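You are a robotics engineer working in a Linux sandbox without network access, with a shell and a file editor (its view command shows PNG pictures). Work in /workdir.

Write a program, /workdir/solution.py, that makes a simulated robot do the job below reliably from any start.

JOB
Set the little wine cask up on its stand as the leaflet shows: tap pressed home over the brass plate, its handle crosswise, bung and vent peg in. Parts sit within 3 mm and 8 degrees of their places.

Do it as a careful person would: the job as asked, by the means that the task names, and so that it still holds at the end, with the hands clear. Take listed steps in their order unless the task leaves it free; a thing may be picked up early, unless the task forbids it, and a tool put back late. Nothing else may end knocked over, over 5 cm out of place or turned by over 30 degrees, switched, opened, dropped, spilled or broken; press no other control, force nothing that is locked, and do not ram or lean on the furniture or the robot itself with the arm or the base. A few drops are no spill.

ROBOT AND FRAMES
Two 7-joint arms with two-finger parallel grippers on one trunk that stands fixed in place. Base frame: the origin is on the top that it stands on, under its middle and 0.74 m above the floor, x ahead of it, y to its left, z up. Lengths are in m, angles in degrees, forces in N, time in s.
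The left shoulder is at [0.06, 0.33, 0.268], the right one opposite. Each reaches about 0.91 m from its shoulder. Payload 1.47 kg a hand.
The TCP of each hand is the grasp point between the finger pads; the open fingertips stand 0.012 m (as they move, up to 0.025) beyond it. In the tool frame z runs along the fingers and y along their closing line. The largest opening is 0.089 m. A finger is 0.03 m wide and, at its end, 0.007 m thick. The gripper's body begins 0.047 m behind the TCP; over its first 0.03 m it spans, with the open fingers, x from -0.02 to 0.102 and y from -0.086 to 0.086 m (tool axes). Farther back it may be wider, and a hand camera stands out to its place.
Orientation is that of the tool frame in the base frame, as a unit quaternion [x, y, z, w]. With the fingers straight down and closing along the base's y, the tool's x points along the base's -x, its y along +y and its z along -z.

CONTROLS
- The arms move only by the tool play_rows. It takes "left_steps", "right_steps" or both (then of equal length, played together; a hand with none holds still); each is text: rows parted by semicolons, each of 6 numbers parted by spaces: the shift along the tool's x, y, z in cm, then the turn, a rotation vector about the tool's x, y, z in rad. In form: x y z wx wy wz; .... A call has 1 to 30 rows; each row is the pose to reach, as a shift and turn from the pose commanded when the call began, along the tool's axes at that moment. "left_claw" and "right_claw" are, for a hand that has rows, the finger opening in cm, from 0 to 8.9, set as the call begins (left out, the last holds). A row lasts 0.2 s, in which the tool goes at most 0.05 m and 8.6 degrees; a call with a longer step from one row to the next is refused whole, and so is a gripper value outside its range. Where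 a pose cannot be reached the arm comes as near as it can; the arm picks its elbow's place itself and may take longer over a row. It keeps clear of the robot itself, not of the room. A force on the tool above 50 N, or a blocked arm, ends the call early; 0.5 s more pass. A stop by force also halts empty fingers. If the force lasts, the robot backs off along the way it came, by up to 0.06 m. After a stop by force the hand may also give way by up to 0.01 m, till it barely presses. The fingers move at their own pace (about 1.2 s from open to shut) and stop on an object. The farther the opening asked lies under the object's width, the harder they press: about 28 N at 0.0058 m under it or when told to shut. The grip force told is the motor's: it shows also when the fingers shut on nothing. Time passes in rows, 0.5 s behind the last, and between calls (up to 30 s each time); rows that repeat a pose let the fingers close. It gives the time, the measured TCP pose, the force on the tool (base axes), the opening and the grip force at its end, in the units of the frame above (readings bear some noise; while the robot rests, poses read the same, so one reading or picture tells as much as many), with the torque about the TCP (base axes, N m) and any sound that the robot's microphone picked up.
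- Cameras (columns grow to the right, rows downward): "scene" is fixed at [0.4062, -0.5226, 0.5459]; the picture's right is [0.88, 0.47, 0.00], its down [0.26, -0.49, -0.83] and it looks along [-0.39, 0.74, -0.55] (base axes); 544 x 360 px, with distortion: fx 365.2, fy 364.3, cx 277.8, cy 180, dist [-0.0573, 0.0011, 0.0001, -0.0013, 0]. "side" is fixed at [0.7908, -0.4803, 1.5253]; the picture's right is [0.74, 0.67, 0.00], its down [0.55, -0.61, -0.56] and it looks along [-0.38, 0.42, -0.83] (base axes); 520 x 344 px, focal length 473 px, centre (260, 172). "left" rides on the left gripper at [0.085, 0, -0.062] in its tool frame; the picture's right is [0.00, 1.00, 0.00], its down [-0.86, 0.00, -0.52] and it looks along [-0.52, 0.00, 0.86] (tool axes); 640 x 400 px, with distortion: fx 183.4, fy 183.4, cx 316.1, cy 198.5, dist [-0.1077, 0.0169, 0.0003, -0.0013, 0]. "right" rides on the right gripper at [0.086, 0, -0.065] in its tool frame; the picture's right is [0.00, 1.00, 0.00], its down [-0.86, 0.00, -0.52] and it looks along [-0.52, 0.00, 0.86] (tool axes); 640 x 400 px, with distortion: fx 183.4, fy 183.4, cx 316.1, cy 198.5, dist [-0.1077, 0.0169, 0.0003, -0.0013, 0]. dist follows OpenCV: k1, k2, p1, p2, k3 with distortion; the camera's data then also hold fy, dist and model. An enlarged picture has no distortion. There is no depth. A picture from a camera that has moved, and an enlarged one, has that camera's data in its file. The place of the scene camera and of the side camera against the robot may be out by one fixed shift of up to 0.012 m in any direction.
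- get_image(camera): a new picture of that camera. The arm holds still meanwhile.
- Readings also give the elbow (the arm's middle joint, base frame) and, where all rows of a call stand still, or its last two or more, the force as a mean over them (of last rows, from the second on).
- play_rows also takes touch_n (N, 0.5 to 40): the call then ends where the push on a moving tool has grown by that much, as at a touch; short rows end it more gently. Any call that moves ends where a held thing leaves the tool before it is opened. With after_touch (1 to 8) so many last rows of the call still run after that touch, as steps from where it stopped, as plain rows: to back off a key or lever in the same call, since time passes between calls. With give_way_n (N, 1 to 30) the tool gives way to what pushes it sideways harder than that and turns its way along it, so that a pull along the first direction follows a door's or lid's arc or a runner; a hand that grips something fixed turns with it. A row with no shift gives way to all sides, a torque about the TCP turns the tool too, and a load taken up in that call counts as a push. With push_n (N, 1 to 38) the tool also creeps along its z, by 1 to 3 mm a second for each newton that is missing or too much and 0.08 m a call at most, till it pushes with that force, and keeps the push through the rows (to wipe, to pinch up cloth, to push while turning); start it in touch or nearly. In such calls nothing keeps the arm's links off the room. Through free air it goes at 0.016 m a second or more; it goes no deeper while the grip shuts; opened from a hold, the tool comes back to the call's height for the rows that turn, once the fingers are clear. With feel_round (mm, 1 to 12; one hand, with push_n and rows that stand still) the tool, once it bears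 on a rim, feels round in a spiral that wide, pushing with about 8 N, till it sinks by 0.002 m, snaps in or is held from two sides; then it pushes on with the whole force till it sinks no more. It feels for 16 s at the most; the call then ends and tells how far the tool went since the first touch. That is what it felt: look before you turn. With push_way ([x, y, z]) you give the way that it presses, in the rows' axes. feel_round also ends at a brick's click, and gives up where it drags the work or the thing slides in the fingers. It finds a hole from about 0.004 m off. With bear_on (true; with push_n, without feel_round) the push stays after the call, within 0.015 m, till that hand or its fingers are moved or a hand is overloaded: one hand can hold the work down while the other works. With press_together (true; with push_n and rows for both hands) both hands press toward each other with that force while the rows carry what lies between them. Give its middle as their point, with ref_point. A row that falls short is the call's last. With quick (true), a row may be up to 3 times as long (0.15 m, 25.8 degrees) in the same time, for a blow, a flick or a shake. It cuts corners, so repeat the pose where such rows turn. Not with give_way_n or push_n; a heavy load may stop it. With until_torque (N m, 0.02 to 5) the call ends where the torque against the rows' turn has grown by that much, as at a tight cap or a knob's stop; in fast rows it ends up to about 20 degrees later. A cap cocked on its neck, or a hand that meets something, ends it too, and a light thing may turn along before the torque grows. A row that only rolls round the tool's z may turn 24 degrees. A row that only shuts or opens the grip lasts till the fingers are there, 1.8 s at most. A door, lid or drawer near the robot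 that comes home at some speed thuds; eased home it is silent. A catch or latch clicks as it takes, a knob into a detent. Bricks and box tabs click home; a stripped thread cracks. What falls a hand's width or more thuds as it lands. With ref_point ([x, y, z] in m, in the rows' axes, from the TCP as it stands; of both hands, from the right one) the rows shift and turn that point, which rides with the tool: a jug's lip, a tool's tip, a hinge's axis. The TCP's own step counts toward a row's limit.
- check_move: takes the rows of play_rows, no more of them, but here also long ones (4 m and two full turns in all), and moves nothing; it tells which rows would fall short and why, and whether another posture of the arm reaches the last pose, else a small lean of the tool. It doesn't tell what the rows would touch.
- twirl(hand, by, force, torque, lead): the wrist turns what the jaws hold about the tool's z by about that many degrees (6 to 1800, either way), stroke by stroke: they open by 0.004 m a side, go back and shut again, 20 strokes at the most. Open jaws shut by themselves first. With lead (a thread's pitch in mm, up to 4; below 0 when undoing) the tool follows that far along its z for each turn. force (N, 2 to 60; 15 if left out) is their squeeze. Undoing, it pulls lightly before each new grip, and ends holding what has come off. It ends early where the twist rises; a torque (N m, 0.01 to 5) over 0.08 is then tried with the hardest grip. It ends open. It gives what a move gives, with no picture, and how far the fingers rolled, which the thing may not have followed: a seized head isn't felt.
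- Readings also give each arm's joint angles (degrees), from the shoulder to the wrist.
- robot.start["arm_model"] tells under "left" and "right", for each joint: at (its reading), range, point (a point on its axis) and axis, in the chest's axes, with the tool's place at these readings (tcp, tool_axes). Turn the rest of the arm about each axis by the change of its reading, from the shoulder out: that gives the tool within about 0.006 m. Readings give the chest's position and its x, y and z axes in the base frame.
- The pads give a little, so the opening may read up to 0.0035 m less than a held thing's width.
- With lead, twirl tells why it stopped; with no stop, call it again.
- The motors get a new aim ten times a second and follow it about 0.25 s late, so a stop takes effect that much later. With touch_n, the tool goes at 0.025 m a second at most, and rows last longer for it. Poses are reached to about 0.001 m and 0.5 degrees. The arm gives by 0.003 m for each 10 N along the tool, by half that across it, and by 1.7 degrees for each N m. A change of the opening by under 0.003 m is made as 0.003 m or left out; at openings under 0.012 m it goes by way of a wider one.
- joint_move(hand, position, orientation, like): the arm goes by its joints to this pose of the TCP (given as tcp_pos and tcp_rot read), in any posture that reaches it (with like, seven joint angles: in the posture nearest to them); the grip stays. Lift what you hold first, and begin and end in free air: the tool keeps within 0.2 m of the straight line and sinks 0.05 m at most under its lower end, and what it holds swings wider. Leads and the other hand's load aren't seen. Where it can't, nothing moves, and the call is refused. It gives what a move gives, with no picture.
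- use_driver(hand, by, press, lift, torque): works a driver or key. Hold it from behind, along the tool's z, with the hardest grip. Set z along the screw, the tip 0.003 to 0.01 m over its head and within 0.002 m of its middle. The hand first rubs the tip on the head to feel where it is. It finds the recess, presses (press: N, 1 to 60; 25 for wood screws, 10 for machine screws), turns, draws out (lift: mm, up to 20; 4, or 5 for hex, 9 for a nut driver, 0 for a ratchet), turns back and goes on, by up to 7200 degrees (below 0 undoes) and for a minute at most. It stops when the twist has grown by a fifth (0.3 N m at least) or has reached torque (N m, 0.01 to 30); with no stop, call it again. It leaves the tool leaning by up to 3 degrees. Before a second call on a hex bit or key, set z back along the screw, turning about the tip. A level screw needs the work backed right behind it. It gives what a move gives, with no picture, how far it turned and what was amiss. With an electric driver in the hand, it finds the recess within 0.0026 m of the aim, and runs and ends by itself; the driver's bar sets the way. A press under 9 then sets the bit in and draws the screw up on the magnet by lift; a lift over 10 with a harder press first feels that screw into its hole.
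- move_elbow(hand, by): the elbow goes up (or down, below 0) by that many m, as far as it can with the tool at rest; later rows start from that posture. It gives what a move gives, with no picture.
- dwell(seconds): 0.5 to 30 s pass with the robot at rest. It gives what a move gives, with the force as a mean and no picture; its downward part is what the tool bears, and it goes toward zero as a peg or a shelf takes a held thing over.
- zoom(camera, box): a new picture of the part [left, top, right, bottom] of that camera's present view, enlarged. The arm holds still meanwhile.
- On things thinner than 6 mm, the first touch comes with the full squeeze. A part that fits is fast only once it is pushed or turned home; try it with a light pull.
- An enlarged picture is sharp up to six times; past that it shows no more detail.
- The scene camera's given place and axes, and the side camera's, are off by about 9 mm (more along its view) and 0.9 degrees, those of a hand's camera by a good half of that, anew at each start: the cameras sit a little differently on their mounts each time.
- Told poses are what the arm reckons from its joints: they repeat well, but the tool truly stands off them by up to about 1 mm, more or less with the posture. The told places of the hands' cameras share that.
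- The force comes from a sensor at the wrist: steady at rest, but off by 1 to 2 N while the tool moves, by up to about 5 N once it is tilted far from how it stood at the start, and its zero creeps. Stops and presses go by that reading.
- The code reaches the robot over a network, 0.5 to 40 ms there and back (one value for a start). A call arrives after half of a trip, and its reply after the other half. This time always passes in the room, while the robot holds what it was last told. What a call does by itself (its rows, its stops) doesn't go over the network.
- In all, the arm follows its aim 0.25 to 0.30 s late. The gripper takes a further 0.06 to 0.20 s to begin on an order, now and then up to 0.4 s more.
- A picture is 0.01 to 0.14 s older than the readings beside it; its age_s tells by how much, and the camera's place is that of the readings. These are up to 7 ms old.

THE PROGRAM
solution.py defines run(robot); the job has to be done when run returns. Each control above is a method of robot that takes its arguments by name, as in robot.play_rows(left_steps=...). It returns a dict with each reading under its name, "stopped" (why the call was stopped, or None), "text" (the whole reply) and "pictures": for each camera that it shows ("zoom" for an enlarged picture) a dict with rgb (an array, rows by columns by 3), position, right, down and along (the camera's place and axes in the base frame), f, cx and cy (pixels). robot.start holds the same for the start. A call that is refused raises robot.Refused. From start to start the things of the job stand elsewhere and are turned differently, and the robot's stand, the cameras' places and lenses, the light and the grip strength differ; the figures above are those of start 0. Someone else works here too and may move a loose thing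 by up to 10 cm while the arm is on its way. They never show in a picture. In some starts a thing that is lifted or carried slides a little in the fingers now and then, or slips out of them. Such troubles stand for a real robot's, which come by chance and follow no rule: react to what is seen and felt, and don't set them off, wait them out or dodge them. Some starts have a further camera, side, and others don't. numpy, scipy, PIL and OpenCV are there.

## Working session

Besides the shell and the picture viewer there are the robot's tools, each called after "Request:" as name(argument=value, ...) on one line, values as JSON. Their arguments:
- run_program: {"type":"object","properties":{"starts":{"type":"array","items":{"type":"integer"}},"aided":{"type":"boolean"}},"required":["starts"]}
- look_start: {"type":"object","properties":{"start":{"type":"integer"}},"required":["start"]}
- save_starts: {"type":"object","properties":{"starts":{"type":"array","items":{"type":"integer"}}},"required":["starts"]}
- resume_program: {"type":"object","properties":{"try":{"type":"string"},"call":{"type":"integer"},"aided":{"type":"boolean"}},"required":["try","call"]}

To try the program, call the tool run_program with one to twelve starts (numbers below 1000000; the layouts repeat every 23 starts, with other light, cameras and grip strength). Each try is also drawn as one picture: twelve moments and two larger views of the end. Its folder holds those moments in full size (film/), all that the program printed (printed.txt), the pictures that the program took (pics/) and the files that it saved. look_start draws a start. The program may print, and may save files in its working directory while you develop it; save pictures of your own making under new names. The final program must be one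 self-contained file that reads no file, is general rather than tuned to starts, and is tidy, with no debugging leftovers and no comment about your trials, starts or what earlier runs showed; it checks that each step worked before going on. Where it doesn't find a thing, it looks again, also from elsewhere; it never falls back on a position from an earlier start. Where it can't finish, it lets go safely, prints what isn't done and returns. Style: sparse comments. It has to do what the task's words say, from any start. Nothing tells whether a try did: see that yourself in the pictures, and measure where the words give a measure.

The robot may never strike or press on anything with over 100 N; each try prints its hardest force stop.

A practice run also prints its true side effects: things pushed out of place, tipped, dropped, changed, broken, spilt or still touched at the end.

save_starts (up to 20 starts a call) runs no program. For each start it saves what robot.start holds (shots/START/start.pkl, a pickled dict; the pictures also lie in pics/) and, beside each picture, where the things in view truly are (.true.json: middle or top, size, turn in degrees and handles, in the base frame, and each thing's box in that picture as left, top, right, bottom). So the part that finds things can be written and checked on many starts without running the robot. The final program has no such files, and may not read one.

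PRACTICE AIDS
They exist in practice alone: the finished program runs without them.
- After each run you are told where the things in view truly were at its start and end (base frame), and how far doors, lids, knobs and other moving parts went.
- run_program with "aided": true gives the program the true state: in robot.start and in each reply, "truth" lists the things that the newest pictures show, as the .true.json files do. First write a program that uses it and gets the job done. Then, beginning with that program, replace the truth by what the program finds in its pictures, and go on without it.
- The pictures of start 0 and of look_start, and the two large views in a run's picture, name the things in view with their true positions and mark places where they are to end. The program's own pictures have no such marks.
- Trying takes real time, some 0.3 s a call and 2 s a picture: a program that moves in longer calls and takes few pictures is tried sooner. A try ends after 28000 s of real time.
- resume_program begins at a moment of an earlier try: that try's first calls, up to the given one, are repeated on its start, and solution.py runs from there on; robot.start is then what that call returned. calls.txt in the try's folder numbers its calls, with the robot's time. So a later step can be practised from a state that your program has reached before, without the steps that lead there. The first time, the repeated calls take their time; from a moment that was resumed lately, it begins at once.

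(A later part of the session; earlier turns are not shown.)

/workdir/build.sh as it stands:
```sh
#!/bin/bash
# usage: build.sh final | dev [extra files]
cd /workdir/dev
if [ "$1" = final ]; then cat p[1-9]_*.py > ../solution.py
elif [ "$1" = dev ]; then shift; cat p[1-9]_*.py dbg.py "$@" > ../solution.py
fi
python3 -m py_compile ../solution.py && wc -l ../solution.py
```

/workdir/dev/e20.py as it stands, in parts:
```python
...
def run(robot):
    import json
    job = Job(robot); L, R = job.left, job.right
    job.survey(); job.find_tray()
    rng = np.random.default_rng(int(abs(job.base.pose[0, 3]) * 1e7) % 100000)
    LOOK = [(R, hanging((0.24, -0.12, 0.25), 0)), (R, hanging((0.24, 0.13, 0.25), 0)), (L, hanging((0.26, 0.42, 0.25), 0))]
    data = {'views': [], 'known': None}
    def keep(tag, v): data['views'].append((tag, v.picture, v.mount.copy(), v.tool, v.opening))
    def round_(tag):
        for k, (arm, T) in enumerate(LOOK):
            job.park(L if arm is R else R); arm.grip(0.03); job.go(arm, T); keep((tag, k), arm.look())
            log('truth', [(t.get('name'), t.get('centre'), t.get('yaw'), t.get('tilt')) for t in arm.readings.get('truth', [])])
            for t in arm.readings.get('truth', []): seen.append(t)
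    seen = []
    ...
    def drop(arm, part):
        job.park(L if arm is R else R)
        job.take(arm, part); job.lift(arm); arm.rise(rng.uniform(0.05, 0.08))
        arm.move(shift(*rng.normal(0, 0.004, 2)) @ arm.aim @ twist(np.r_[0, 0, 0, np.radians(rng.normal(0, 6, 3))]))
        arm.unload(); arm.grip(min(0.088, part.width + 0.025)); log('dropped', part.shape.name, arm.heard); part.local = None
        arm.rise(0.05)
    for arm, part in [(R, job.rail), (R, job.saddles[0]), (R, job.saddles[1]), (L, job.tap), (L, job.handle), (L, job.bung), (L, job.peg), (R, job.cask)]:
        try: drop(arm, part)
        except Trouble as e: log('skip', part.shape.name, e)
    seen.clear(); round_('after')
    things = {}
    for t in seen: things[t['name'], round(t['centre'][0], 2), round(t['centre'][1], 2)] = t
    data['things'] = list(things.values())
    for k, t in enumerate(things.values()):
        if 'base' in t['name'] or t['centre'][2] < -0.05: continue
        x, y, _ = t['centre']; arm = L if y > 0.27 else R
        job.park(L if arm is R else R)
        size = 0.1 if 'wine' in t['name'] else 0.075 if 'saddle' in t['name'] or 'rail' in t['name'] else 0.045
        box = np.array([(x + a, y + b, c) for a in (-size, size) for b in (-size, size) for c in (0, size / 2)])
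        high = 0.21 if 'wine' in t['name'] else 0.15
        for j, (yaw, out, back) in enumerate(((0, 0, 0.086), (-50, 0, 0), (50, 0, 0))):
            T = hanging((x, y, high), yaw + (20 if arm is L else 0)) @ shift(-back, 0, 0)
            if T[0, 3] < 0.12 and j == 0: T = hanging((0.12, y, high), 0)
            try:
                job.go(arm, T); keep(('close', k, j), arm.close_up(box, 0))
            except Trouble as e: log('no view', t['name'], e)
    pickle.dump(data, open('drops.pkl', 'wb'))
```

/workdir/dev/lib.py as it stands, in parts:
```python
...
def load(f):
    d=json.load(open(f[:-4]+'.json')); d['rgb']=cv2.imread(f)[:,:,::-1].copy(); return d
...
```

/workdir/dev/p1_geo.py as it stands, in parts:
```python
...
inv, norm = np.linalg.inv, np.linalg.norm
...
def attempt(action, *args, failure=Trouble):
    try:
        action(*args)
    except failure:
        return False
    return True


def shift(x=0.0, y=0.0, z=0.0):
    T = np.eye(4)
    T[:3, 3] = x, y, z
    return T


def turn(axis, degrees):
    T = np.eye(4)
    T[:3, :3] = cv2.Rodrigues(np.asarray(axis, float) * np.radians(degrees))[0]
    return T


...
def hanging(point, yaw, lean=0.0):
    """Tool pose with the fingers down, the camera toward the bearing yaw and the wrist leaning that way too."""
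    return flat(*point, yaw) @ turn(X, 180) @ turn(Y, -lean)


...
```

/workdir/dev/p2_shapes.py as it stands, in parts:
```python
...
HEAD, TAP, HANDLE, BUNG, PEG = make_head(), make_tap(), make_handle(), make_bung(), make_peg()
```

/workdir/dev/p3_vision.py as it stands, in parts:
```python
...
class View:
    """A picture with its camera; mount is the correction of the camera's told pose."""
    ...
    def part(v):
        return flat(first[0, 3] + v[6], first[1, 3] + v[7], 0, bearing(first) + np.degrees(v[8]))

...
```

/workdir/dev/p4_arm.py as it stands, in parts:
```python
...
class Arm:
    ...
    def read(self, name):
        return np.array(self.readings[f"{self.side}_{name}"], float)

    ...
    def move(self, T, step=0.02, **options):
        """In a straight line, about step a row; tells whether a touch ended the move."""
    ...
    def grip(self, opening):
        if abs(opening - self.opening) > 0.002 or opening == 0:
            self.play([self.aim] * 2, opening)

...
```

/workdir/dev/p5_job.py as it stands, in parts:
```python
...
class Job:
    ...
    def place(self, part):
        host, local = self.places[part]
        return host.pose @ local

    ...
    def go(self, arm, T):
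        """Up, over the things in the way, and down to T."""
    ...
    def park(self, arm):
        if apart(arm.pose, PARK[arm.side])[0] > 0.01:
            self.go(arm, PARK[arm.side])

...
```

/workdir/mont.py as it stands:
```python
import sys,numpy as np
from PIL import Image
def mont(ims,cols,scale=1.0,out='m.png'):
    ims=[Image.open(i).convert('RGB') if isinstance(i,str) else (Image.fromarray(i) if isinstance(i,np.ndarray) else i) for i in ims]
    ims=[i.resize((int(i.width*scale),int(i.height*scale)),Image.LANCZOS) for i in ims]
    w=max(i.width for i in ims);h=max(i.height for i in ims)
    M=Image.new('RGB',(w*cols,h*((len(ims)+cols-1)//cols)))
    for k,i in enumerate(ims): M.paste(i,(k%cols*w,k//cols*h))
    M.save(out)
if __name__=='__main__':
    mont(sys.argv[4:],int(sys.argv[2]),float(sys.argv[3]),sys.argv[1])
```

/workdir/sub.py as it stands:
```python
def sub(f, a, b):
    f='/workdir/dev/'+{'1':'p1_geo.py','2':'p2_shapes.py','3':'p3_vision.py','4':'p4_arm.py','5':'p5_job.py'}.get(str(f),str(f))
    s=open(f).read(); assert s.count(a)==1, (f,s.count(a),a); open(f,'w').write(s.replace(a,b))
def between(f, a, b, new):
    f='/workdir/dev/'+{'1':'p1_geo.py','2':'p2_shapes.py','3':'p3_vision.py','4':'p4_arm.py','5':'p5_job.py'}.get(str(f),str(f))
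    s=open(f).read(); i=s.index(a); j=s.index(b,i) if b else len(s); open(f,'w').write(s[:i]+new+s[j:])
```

```bash
cd /workdir
cat > dev/d1.py <<'E'
exec(open('/workdir/dev/lib.py').read())
D=pickle.load(open(sys.argv[1]+'/drops.pkl','rb'))
V={tag:(View(p,m,t,o),p) for tag,p,m,t,o in D['views']}
for t in D['things']: print({k:t[k] for k in t if k not in('box',)})
ims=[]
for k in range(3):
    a,b=V['before',k],V['after',k]
    d=np.clip(norm(a[0].image-b[0].image,axis=2)*4,0,255).astype(np.uint8)
    ims+=[np.asarray(a[1]['rgb']),np.asarray(b[1]['rgb']),np.dstack([d]*3)]
mont(ims,3,1.0,'/workdir/m.png')
E
python3 dev/d1.py runs/024_start0
```

```text
{'name': 'cask stand base', 'centre': [0.208, 0.118, 0.01], 'size': [0.22, 0.12, 0.02], 'yaw': 80.0, 'tilt': 0, 'foot_top_z': [0.0, 0.02]}
{'name': 'cask saddle', 'centre': [0.16, -0.116, 0.034], 'size': [0.092, 0.012, 0.068], 'yaw': 90.0, 'tilt': 0, 'foot_top_z': [0.0, 0.068]}
{'name': 'cask saddle', 'centre': [0.119, -0.128, 0.021], 'size': [0.092, 0.012, 0.068], 'yaw': 94.0, 'tilt': 90, 'foot_top_z': [0.015, 0.027]}
{'name': 'notched rail', 'centre': [0.279, -0.079, 0.01], 'size': [0.116, 0.012, 0.02], 'yaw': 87.0, 'tilt': 0, 'foot_top_z': [0.0, 0.02]}
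{'name': 'little wine cask', 'centre': [-0.016, 0.135, 0.079], 'size': [0.103, 0.127, 0.14], 'yaw': -147.0, 'tilt': 83, 'foot_top_z': [-0.011, 0.168]}
{'name': 'tap handle', 'centre': [0.175, 0.421, 0.02], 'size': [0.03, 0.014, 0.036], 'yaw': 178.0, 'tilt': 0, 'foot_top_z': [0.002, 0.038]}
{'name': 'wooden bung', 'centre': [-0.032, 0.559, 0.013], 'size': [0.025, 0.025, 0.025], 'yaw': 42.0, 'tilt': 180, 'foot_top_z': [0.0, 0.025]}
{'name': 'vent peg', 'centre': [0.178, 0.56, 0.015], 'size': [0.013, 0.013, 0.032], 'yaw': -105.0, 'tilt': 141, 'foot_top_z': [-0.002, 0.032]}
{'name': 'brass tap', 'centre': [0.146, 0.383, 0.018], 'size': [0.018, 0.042, 0.058], 'yaw': 39.0, 'tilt': 62, 'foot_top_z': [-0.004, 0.04]}
```

View /workdir/m.png

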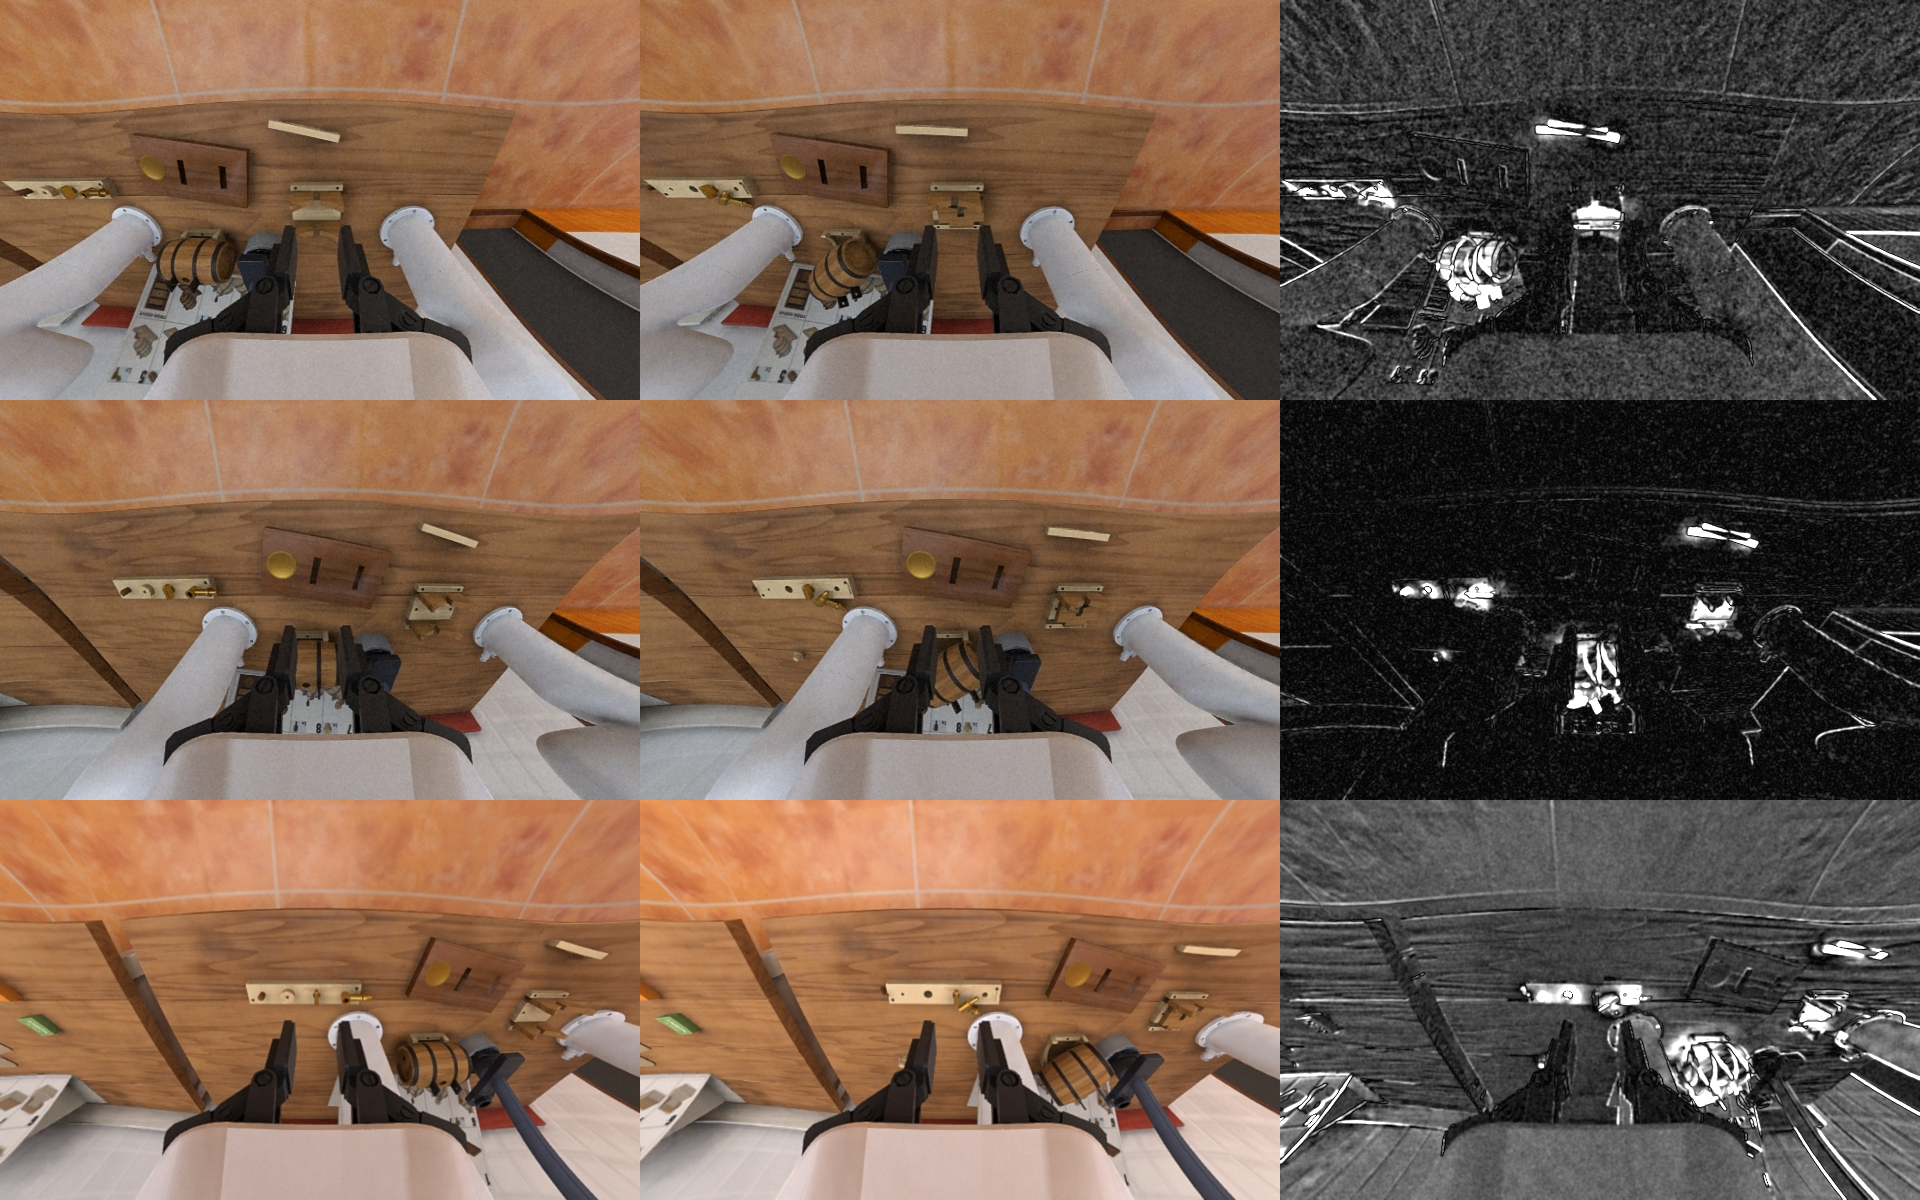

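```bash
cd /workdir; cat > dev/d2.py <<'E'
exec(open('/workdir/dev/lib.py').read())
D=pickle.load(open(sys.argv[1]+'/drops.pkl','rb'))
ims=[]
for tag,p,m,t,o in D['views']:
    if tag[0]=='close':
        im=np.asarray(p['rgb']).copy(); cv2.putText(im,str(tag[1:]),(5,30),0,1,(255,255,0),2); ims.append(im)
mont(ims,6,0.5,'/workdir/m.png')
E
python3 dev/d2.py runs/024_start0
```

```text
(no output)
```

View /workdir/m.png

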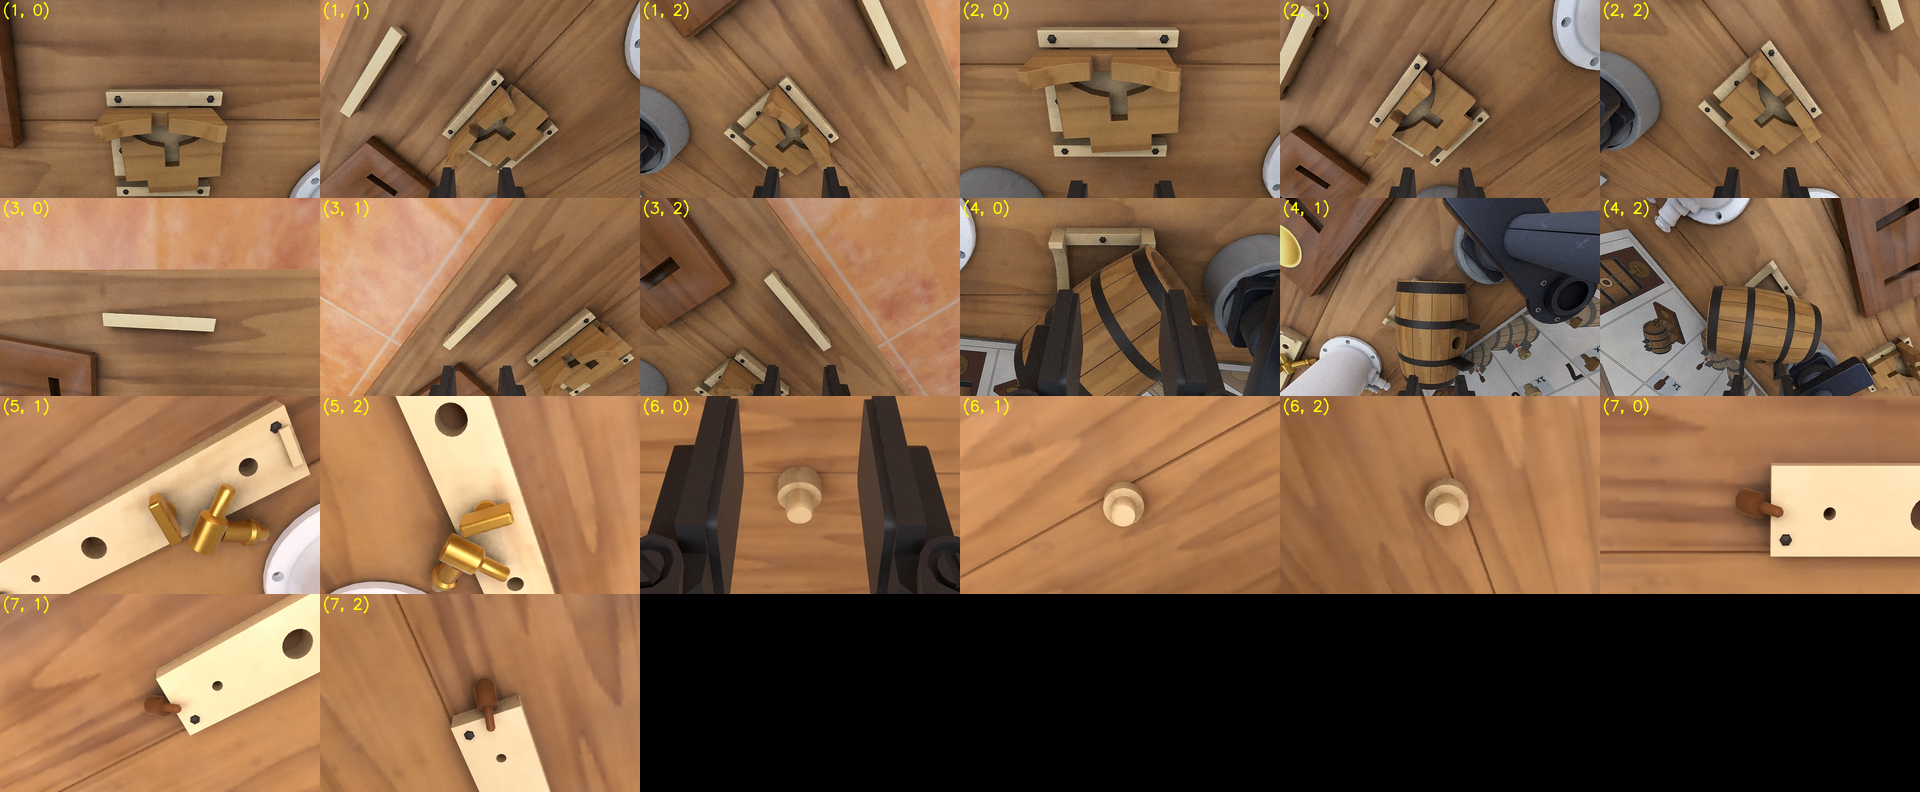

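```bash
cd /workdir; python3 - <<'E'
from sub import *
sub('e20.py',"LOOK = [(R, hanging((0.24, -0.12, 0.25), 0)), (R, hanging((0.24, 0.13, 0.25), 0)), (L, hanging((0.26, 0.42, 0.25), 0))]",
 "LOOK = [(R, hanging((0.17, -0.12, 0.28), 0)), (R, hanging((0.19, 0.14, 0.28), 0)), (L, hanging((0.17, 0.52, 0.28), 0))]")
sub('e20.py',"job.park(L if arm is R else R); arm.grip(0.03); job.go(arm, T)","job.park(L if arm is R else R); arm.grip(0.0); job.go(arm, T)")
sub('e20.py',"""        arm.move(shift(*rng.normal(0, 0.004, 2))""","""        if rng.random() < 0.55:
            goal = job.place(part) if arm is R else shift(0.24, 0.3, 0)
            T = shift(*rng.uniform(0.3, 0.9) * (goal - part.pose)[:2, 3]) @ arm.aim @ turn(Z, rng.uniform(-40, 20))
            attempt(job.go, arm, T)
        arm.move(shift(*rng.normal(0, 0.004, 2))""")
sub('e20.py',"""        job.park(L if arm is R else R)
        size =""","""        job.park(L if arm is R else R); arm.grip(0.085)
        size =""")
sub('e20.py',"high = 0.21 if 'wine' in t['name'] else 0.15","high = 0.23 if 'wine' in t['name'] or np.hypot(x - cx, y - cy) < 0.2 else 0.15")
sub('e20.py',"    for k, t in enumerate(things.values()):","    cx, cy = next((t['centre'][:2] for t in things.values() if 'wine' in t['name']), (9, 9))\n    for k, t in enumerate(things.values()):")
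sub('e20.py',"T = hanging((x, y, high), yaw + (20 if arm is L else 0)) @ shift(-back, 0, 0)","T = hanging((x, y, high), yaw + (20 if arm is L else 0)) @ shift(-back, 0, 0)\n            if arm is L and norm(T[:2, 3] - L.column) < 0.15: T = hanging((x, y, high), yaw + 20)")
E
./build.sh dev e20.py
```

```text
1489 ../solution.py
```

Request:
run_program(starts=[3,5,9,14,16], aided=true)

```text
start 3: the program ran to its end; ended at 249 s after 167 calls; force stops 0; side effects: none; picture: runs/026_start3/film.png
truly, at the start (base frame, m): cask stand base middle [0.241, 0.168, 0.01], turned 62.0 degrees; cask saddle middle [0.21, -0.12, 0.034], turned 90.0 degrees; cask saddle middle [0.14, -0.12, 0.034], turned 90.0 degrees; notched rail middle [0.262, -0.074, 0.01], turned 85.0 degrees; little wine cask middle [0.06, 0.15, 0.07], turned -180.0 degrees; tap handle middle [0.225, 0.42, 0.02], turned -180.0 degrees; wooden bung middle [0.225, 0.475, 0.018], turned 90.0 degrees; vent peg middle [0.225, 0.525, 0.019], turned 90.0 degrees; brass tap middle [0.225, 0.345, 0.022], turned -180.0 degrees
truly, at the end (base frame, m):

start 5: the program ran to its end; ended at 351 s after 230 calls; force stops 0; side effects: none; picture: runs/026_start5/film.png
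truly, at the start (base frame, m): cask stand base middle [0.228, 0.136, 0.01], turned 78.0 degrees; cask saddle middle [0.21, -0.12, 0.034], turned 90.0 degrees; cask saddle middle [0.14, -0.12, 0.034], turned 90.0 degrees; notched rail middle [0.335, -0.137, 0.01], turned 78.0 degrees; little wine cask middle [0.06, 0.15, 0.07], turned 180.0 degrees; tap handle middle [0.225, 0.42, 0.02], turned -180.0 degrees; wooden bung middle [0.225, 0.475, 0.018], turned 90.0 degrees; vent peg middle [0.225, 0.525, 0.019], turned 90.0 degrees; brass tap middle [0.225, 0.345, 0.022], turned -180.0 degrees
truly, at the end (base frame, m): cask stand base middle [0.228, 0.136, 0.01], turned 78.0 degrees; cask saddle middle [0.265, 0.099, 0.026], turned 73.0 degrees; cask saddle middle [0.176, -0.128, 0.021], turned 91.0 degrees; notched rail middle [0.34, -0.141, 0.006], turned 89.0 degrees; little wine cask middle [0.065, 0.176, 0.071], turned 178.0 degrees; tap handle middle [0.223, 0.393, 0.025], turned 175.0 degrees; wooden bung middle [0.298, 0.343, 0.013], turned 138.0 degrees; vent peg middle [0.236, 0.447, 0.034], turned 107.0 degrees; brass tap middle [0.219, 0.304, 0.009], turned -8.0 degrees; leaflet middle [-0.19, 0.252, 0.133], turned 86.0 degrees

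start 9: the program ran to its end; ended at 327 s after 230 calls; force stops 0; side effects: none; picture: runs/026_start9/film.png
truly, at the start (base frame, m): cask stand base middle [0.267, 0.157, 0.01], turned 85.0 degrees; cask saddle middle [0.21, -0.12, 0.034], turned 90.0 degrees; cask saddle middle [0.14, -0.12, 0.034], turned 90.0 degrees; notched rail middle [0.293, -0.164, 0.01], turned 63.0 degrees; little wine cask middle [0.06, 0.15, 0.07], turned -180.0 degrees; tap handle middle [0.225, 0.42, 0.02], turned -180.0 degrees; wooden bung middle [0.225, 0.475, 0.018], turned 90.0 degrees; vent peg middle [0.225, 0.525, 0.019], turned 90.0 degrees; brass tap middle [0.225, 0.345, 0.022], turned -180.0 degrees
truly, at the end (base frame, m): cask stand base middle [0.267, 0.157, 0.01], turned 85.0 degrees; cask saddle middle [0.089, -0.067, 0.014], turned 100.0 degrees; cask saddle middle [0.187, -0.014, 0.006], turned 116.0 degrees; notched rail middle [0.258, 0.122, 0.026], turned 74.0 degrees; little wine cask middle [0.153, 0.084, 0.062], turned 161.0 degrees; tap handle middle [0.284, 0.378, 0.007], turned -2.0 degrees; wooden bung middle [0.243, 0.318, 0.013], turned -145.0 degrees; vent peg middle [0.336, 0.522, 0.006], turned 79.0 degrees; brass tap middle [0.163, 0.304, 0.009], turned 77.0 degrees; leaflet middle [-0.193, 0.034, 0.133], turned 87.0 degrees

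start 14: the program ran to its end; ended at 323 s after 228 calls; force stops 0; side effects: tcask peg on the floor; picture: runs/026_start14/film.png
truly, at the start (base frame, m): cask stand base middle [0.168, 0.109, 0.01], turned 78.0 degrees; cask saddle middle [0.16, -0.12, 0.034], turned 90.0 degrees; cask saddle middle [0.09, -0.12, 0.034], turned 90.0 degrees; notched rail middle [0.242, -0.092, 0.01], turned 110.0 degrees; little wine cask middle [0.01, 0.15, 0.07], turned -180.0 degrees; tap handle middle [0.175, 0.42, 0.02], turned -180.0 degrees; wooden bung middle [0.175, 0.475, 0.018], turned 90.0 degrees; vent peg middle [0.175, 0.525, 0.019], turned 90.0 degrees; brass tap middle [0.175, 0.345, 0.022], turned -180.0 degrees
truly, at the end (base frame, m): cask stand base middle [0.168, 0.109, 0.01], turned 78.0 degrees; cask saddle middle [0.166, -0.204, 0.046], turned 89.0 degrees; cask saddle middle [0.116, -0.097, 0.021], turned 91.0 degrees; notched rail middle [0.261, -0.092, 0.006], turned 117.0 degrees; little wine cask middle [0.092, 0.117, 0.081], turned -156.0 degrees; tap handle middle [0.216, 0.353, 0.008], turned 167.0 degrees; wooden bung middle [0.16, 0.468, 0.031], turned 84.0 degrees; vent peg middle [0.423, 0.688, -0.734], turned 169.0 degrees; brass tap middle [0.214, 0.307, 0.008], turned -163.0 degrees; leaflet middle [-0.18, 0.116, 0.133], turned 84.0 degrees

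start 16: the program ran to its end; ended at 322 s after 219 calls; force stops 0; side effects: none; picture: runs/026_start16/film.png
truly, at the start (base frame, m): cask stand base middle [0.205, 0.171, 0.01], turned 84.0 degrees; cask saddle middle [0.16, -0.12, 0.034], turned 90.0 degrees; cask saddle middle [0.09, -0.12, 0.034], turned 90.0 degrees; notched rail middle [0.245, -0.026, 0.01], turned 114.0 degrees; little wine cask middle [0.01, 0.15, 0.07], turned -180.0 degrees; tap handle middle [0.175, 0.42, 0.02], turned -180.0 degrees; wooden bung middle [0.175, 0.475, 0.018], turned 90.0 degrees; vent peg middle [0.175, 0.525, 0.019], turned 90.0 degrees; brass tap middle [0.175, 0.345, 0.022], turned -180.0 degrees
truly, at the end (base frame, m): cask stand base middle [0.205, 0.172, 0.01], turned 84.0 degrees; cask saddle middle [0.194, -0.031, 0.015], turned -171.0 degrees; cask saddle middle [0.125, 0.034, 0.015], turned -5.0 degrees; notched rail middle [0.239, 0.011, 0.01], turned 146.0 degrees; little wine cask middle [-0.023, 0.143, 0.075], turned -160.0 degrees; tap handle middle [0.17, 0.417, 0.036], turned 176.0 degrees; wooden bung middle [0.174, 0.475, 0.018], turned 90.0 degrees; vent peg middle [0.256, 0.523, 0.006], turned 88.0 degrees; brass tap middle [0.229, 0.349, 0.009], turned -23.0 degrees; leaflet middle [-0.211, 0.154, 0.133], turned 85.0 degrees
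```

```bash
cd /workdir; for r in runs/026_*; do echo $r; grep -h "skip\|no view\|EXC\|dropped" $r/log.txt | cut -c1-260; done; python3 dev/d1.py runs/026_start9; cp m.png m2.png; python3 dev/d2.py runs/026_start9
```

```text
runs/026_start14
dropped rail thud
dropped saddle thud
dropped saddle thud
dropped tap thud
dropped handle thudthud
dropped bung thudthud
dropped vent peg thudthudthud, thud, thud, thud
dropped cask thud
   EXC #226 right joint_move (120.3 116.1 150.1 | yaw -0.00 tilt 179.84) the right arm refused: it found no way there; nothing moved | None thud
no view leaflet the right arm refused: it found no way there; nothing moved
   EXC #226 right joint_move (120.3 116.1 150.1 | yaw -0.00 tilt 179.84) the right arm refused: it found no way there; nothing moved | None thud
no view leaflet the right arm refused: it found no way there; nothing moved
runs/026_start16
dropped rail 
dropped saddle 
dropped saddle 
dropped tap 
dropped handle 
   EXC #125 left play_rows (174.3 476.2 60.6 | yaw 90.32 tilt 179.89) the bung left the fingers | stopped in row 6 (left hand): the held thing left the tool; the commanded pose is now the measured o 
skip bung the bung left the fingers
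dropped vent peg thud
dropped cask thud
   EXC #191 left joint_move (170.0 416.9 149.8 | yaw 20.04 tilt 179.74) the left arm refused: it found no way there; nothing moved | None thud
no view tap handle the left arm refused: it found no way there; nothing moved
   EXC #216 right joint_move (120.1 153.7 230.5 | yaw 0.00 tilt 179.84) the right arm refused: it found no way there; nothing moved | None thud
no view leaflet the right arm refused: it found no way there; nothing moved
   EXC #216 right joint_move (120.1 153.7 230.5 | yaw 0.00 tilt 179.84) the right arm refused: it found no way there; nothing moved | None thud
no view leaflet the right arm refused: it found no way there; nothing moved
runs/026_start3
dropped rail 
dropped saddle 
dropped saddle 
dropped tap thud
dropped handle thud
dropped bung thudthud
dropped vent peg thudthud
dropped cask 
runs/026_start5
dropped rail 
dropped saddle 
dropped saddle 
dropped tap thud
dropped handle thud
dropped bung thudthud
dropped vent peg thudthud
dropped cask 
   EXC #226 right joint_move (223.7 53.9 200.4 | yaw 1.18 tilt 177.27) the right arm refused: it found no way there; nothing moved | None 
no view leaflet the right arm refused: it found no way there; nothing moved
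   EXC #227 right joint_move (17.5 152.8 175.1 | yaw -22.97 tilt 177.25) the right arm refused: it found no way there; nothing moved | None 
no view leaflet the right arm refused: it found no way there; nothing moved
   EXC #227 right joint_move (17.5 152.8 175.1 | yaw -22.97 tilt 177.25) the right arm refused: it found no way there; nothing moved | None 
no view leaflet the right arm refused: it found no way there; nothing moved
runs/026_start9
dropped rail 
dropped saddle 
dropped saddle 
dropped tap thud
dropped handle thud
dropped bung thudthud
dropped vent peg thudthudthud
dropped cask 
   EXC #220 left joint_move (266.0 369.9 149.6 | yaw 29.31 tilt 171.62) the left arm refused: it found no way there; nothing moved | None thudthudthud
no view brass tap the left arm refused: it found no way there; nothing moved
   EXC #221 left joint_move (269.6 339.1 149.5 | yaw -2.37 tilt 171.64) the left arm refused: it found no way there; nothing moved | None thudthudthud
no view brass tap the left arm refused: it found no way there; nothing moved
   EXC #221 left joint_move (269.6 339.1 149.5 | yaw -2.37 tilt 171.64) the left arm refused: it found no way there; nothing moved | None thudthudthud
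no view brass tap the left arm refused: it found no way there; nothing moved
   EXC #225 right joint_move (119.4 34.0 149.8 | yaw 0.00 tilt 179.66) the right arm refused: it found no way there; nothing moved | None 
no view leaflet the right arm refused: it found no way there; nothing moved
   EXC #225 right joint_move (119.4 34.0 149.8 | yaw 0.00 tilt 179.66) the right arm refused: it found no way there; nothing moved | None 
no view leaflet the right arm refused: it found no way there; nothing moved
{'name': 'cask stand base', 'centre': [0.267, 0.157, 0.01], 'size': [0.22, 0.12, 0.02], 'yaw': 85.0, 'tilt': 0, 'foot_top_z': [0.0, 0.02]}
{'name': 'cask saddle', 'centre': [0.089, -0.067, 0.014], 'size': [0.092, 0.012, 0.068], 'yaw': 100.0, 'tilt': 104, 'foot_top_z': [0.0, 0.028]}
{'name': 'cask saddle', 'centre': [0.187, -0.014, 0.006], 'size': [0.092, 0.012, 0.068], 'yaw': 116.0, 'tilt': 90, 'foot_top_z': [0.0, 0.012]}
{'name': 'notched rail', 'centre': [0.258, 0.122, 0.026], 'size': [0.116, 0.012, 0.02], 'yaw': 74.0, 'tilt': 90, 'foot_top_z': [0.02, 0.032]}
{'name': 'little wine cask', 'centre': [0.153, 0.084, 0.062], 'size': [0.103, 0.127, 0.14], 'yaw': 161.0, 'tilt': 90, 'foot_top_z': [-0.019, 0.143]}
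{'name': 'tap handle', 'centre': [0.284, 0.378, 0.007], 'size': [0.03, 0.014, 0.036], 'yaw': -2.0, 'tilt': 103, 'foot_top_z': [-0.004, 0.018]}
{'name': 'wooden bung', 'centre': [0.243, 0.318, 0.013], 'size': [0.025, 0.025, 0.025], 'yaw': -145.0, 'tilt': 180, 'foot_top_z': [0.0, 0.025]}
{'name': 'vent peg', 'centre': [0.336, 0.522, 0.006], 'size': [0.013, 0.013, 0.032], 'yaw': 79.0, 'tilt': 88, 'foot_top_z': [-0.003, 0.016]}
{'name': 'brass tap', 'centre': [0.163, 0.304, 0.009], 'size': [0.018, 0.042, 0.058], 'yaw': 77.0, 'tilt': 90, 'foot_top_z': [0.0, 0.019]}
{'name': 'leaflet', 'centre': [-0.193, 0.034, 0.133], 'size': [0.42, 0.193, 0.265], 'yaw': 87.0, 'tilt': 0, 'foot_top_z': [0.0, 0.265]}
```

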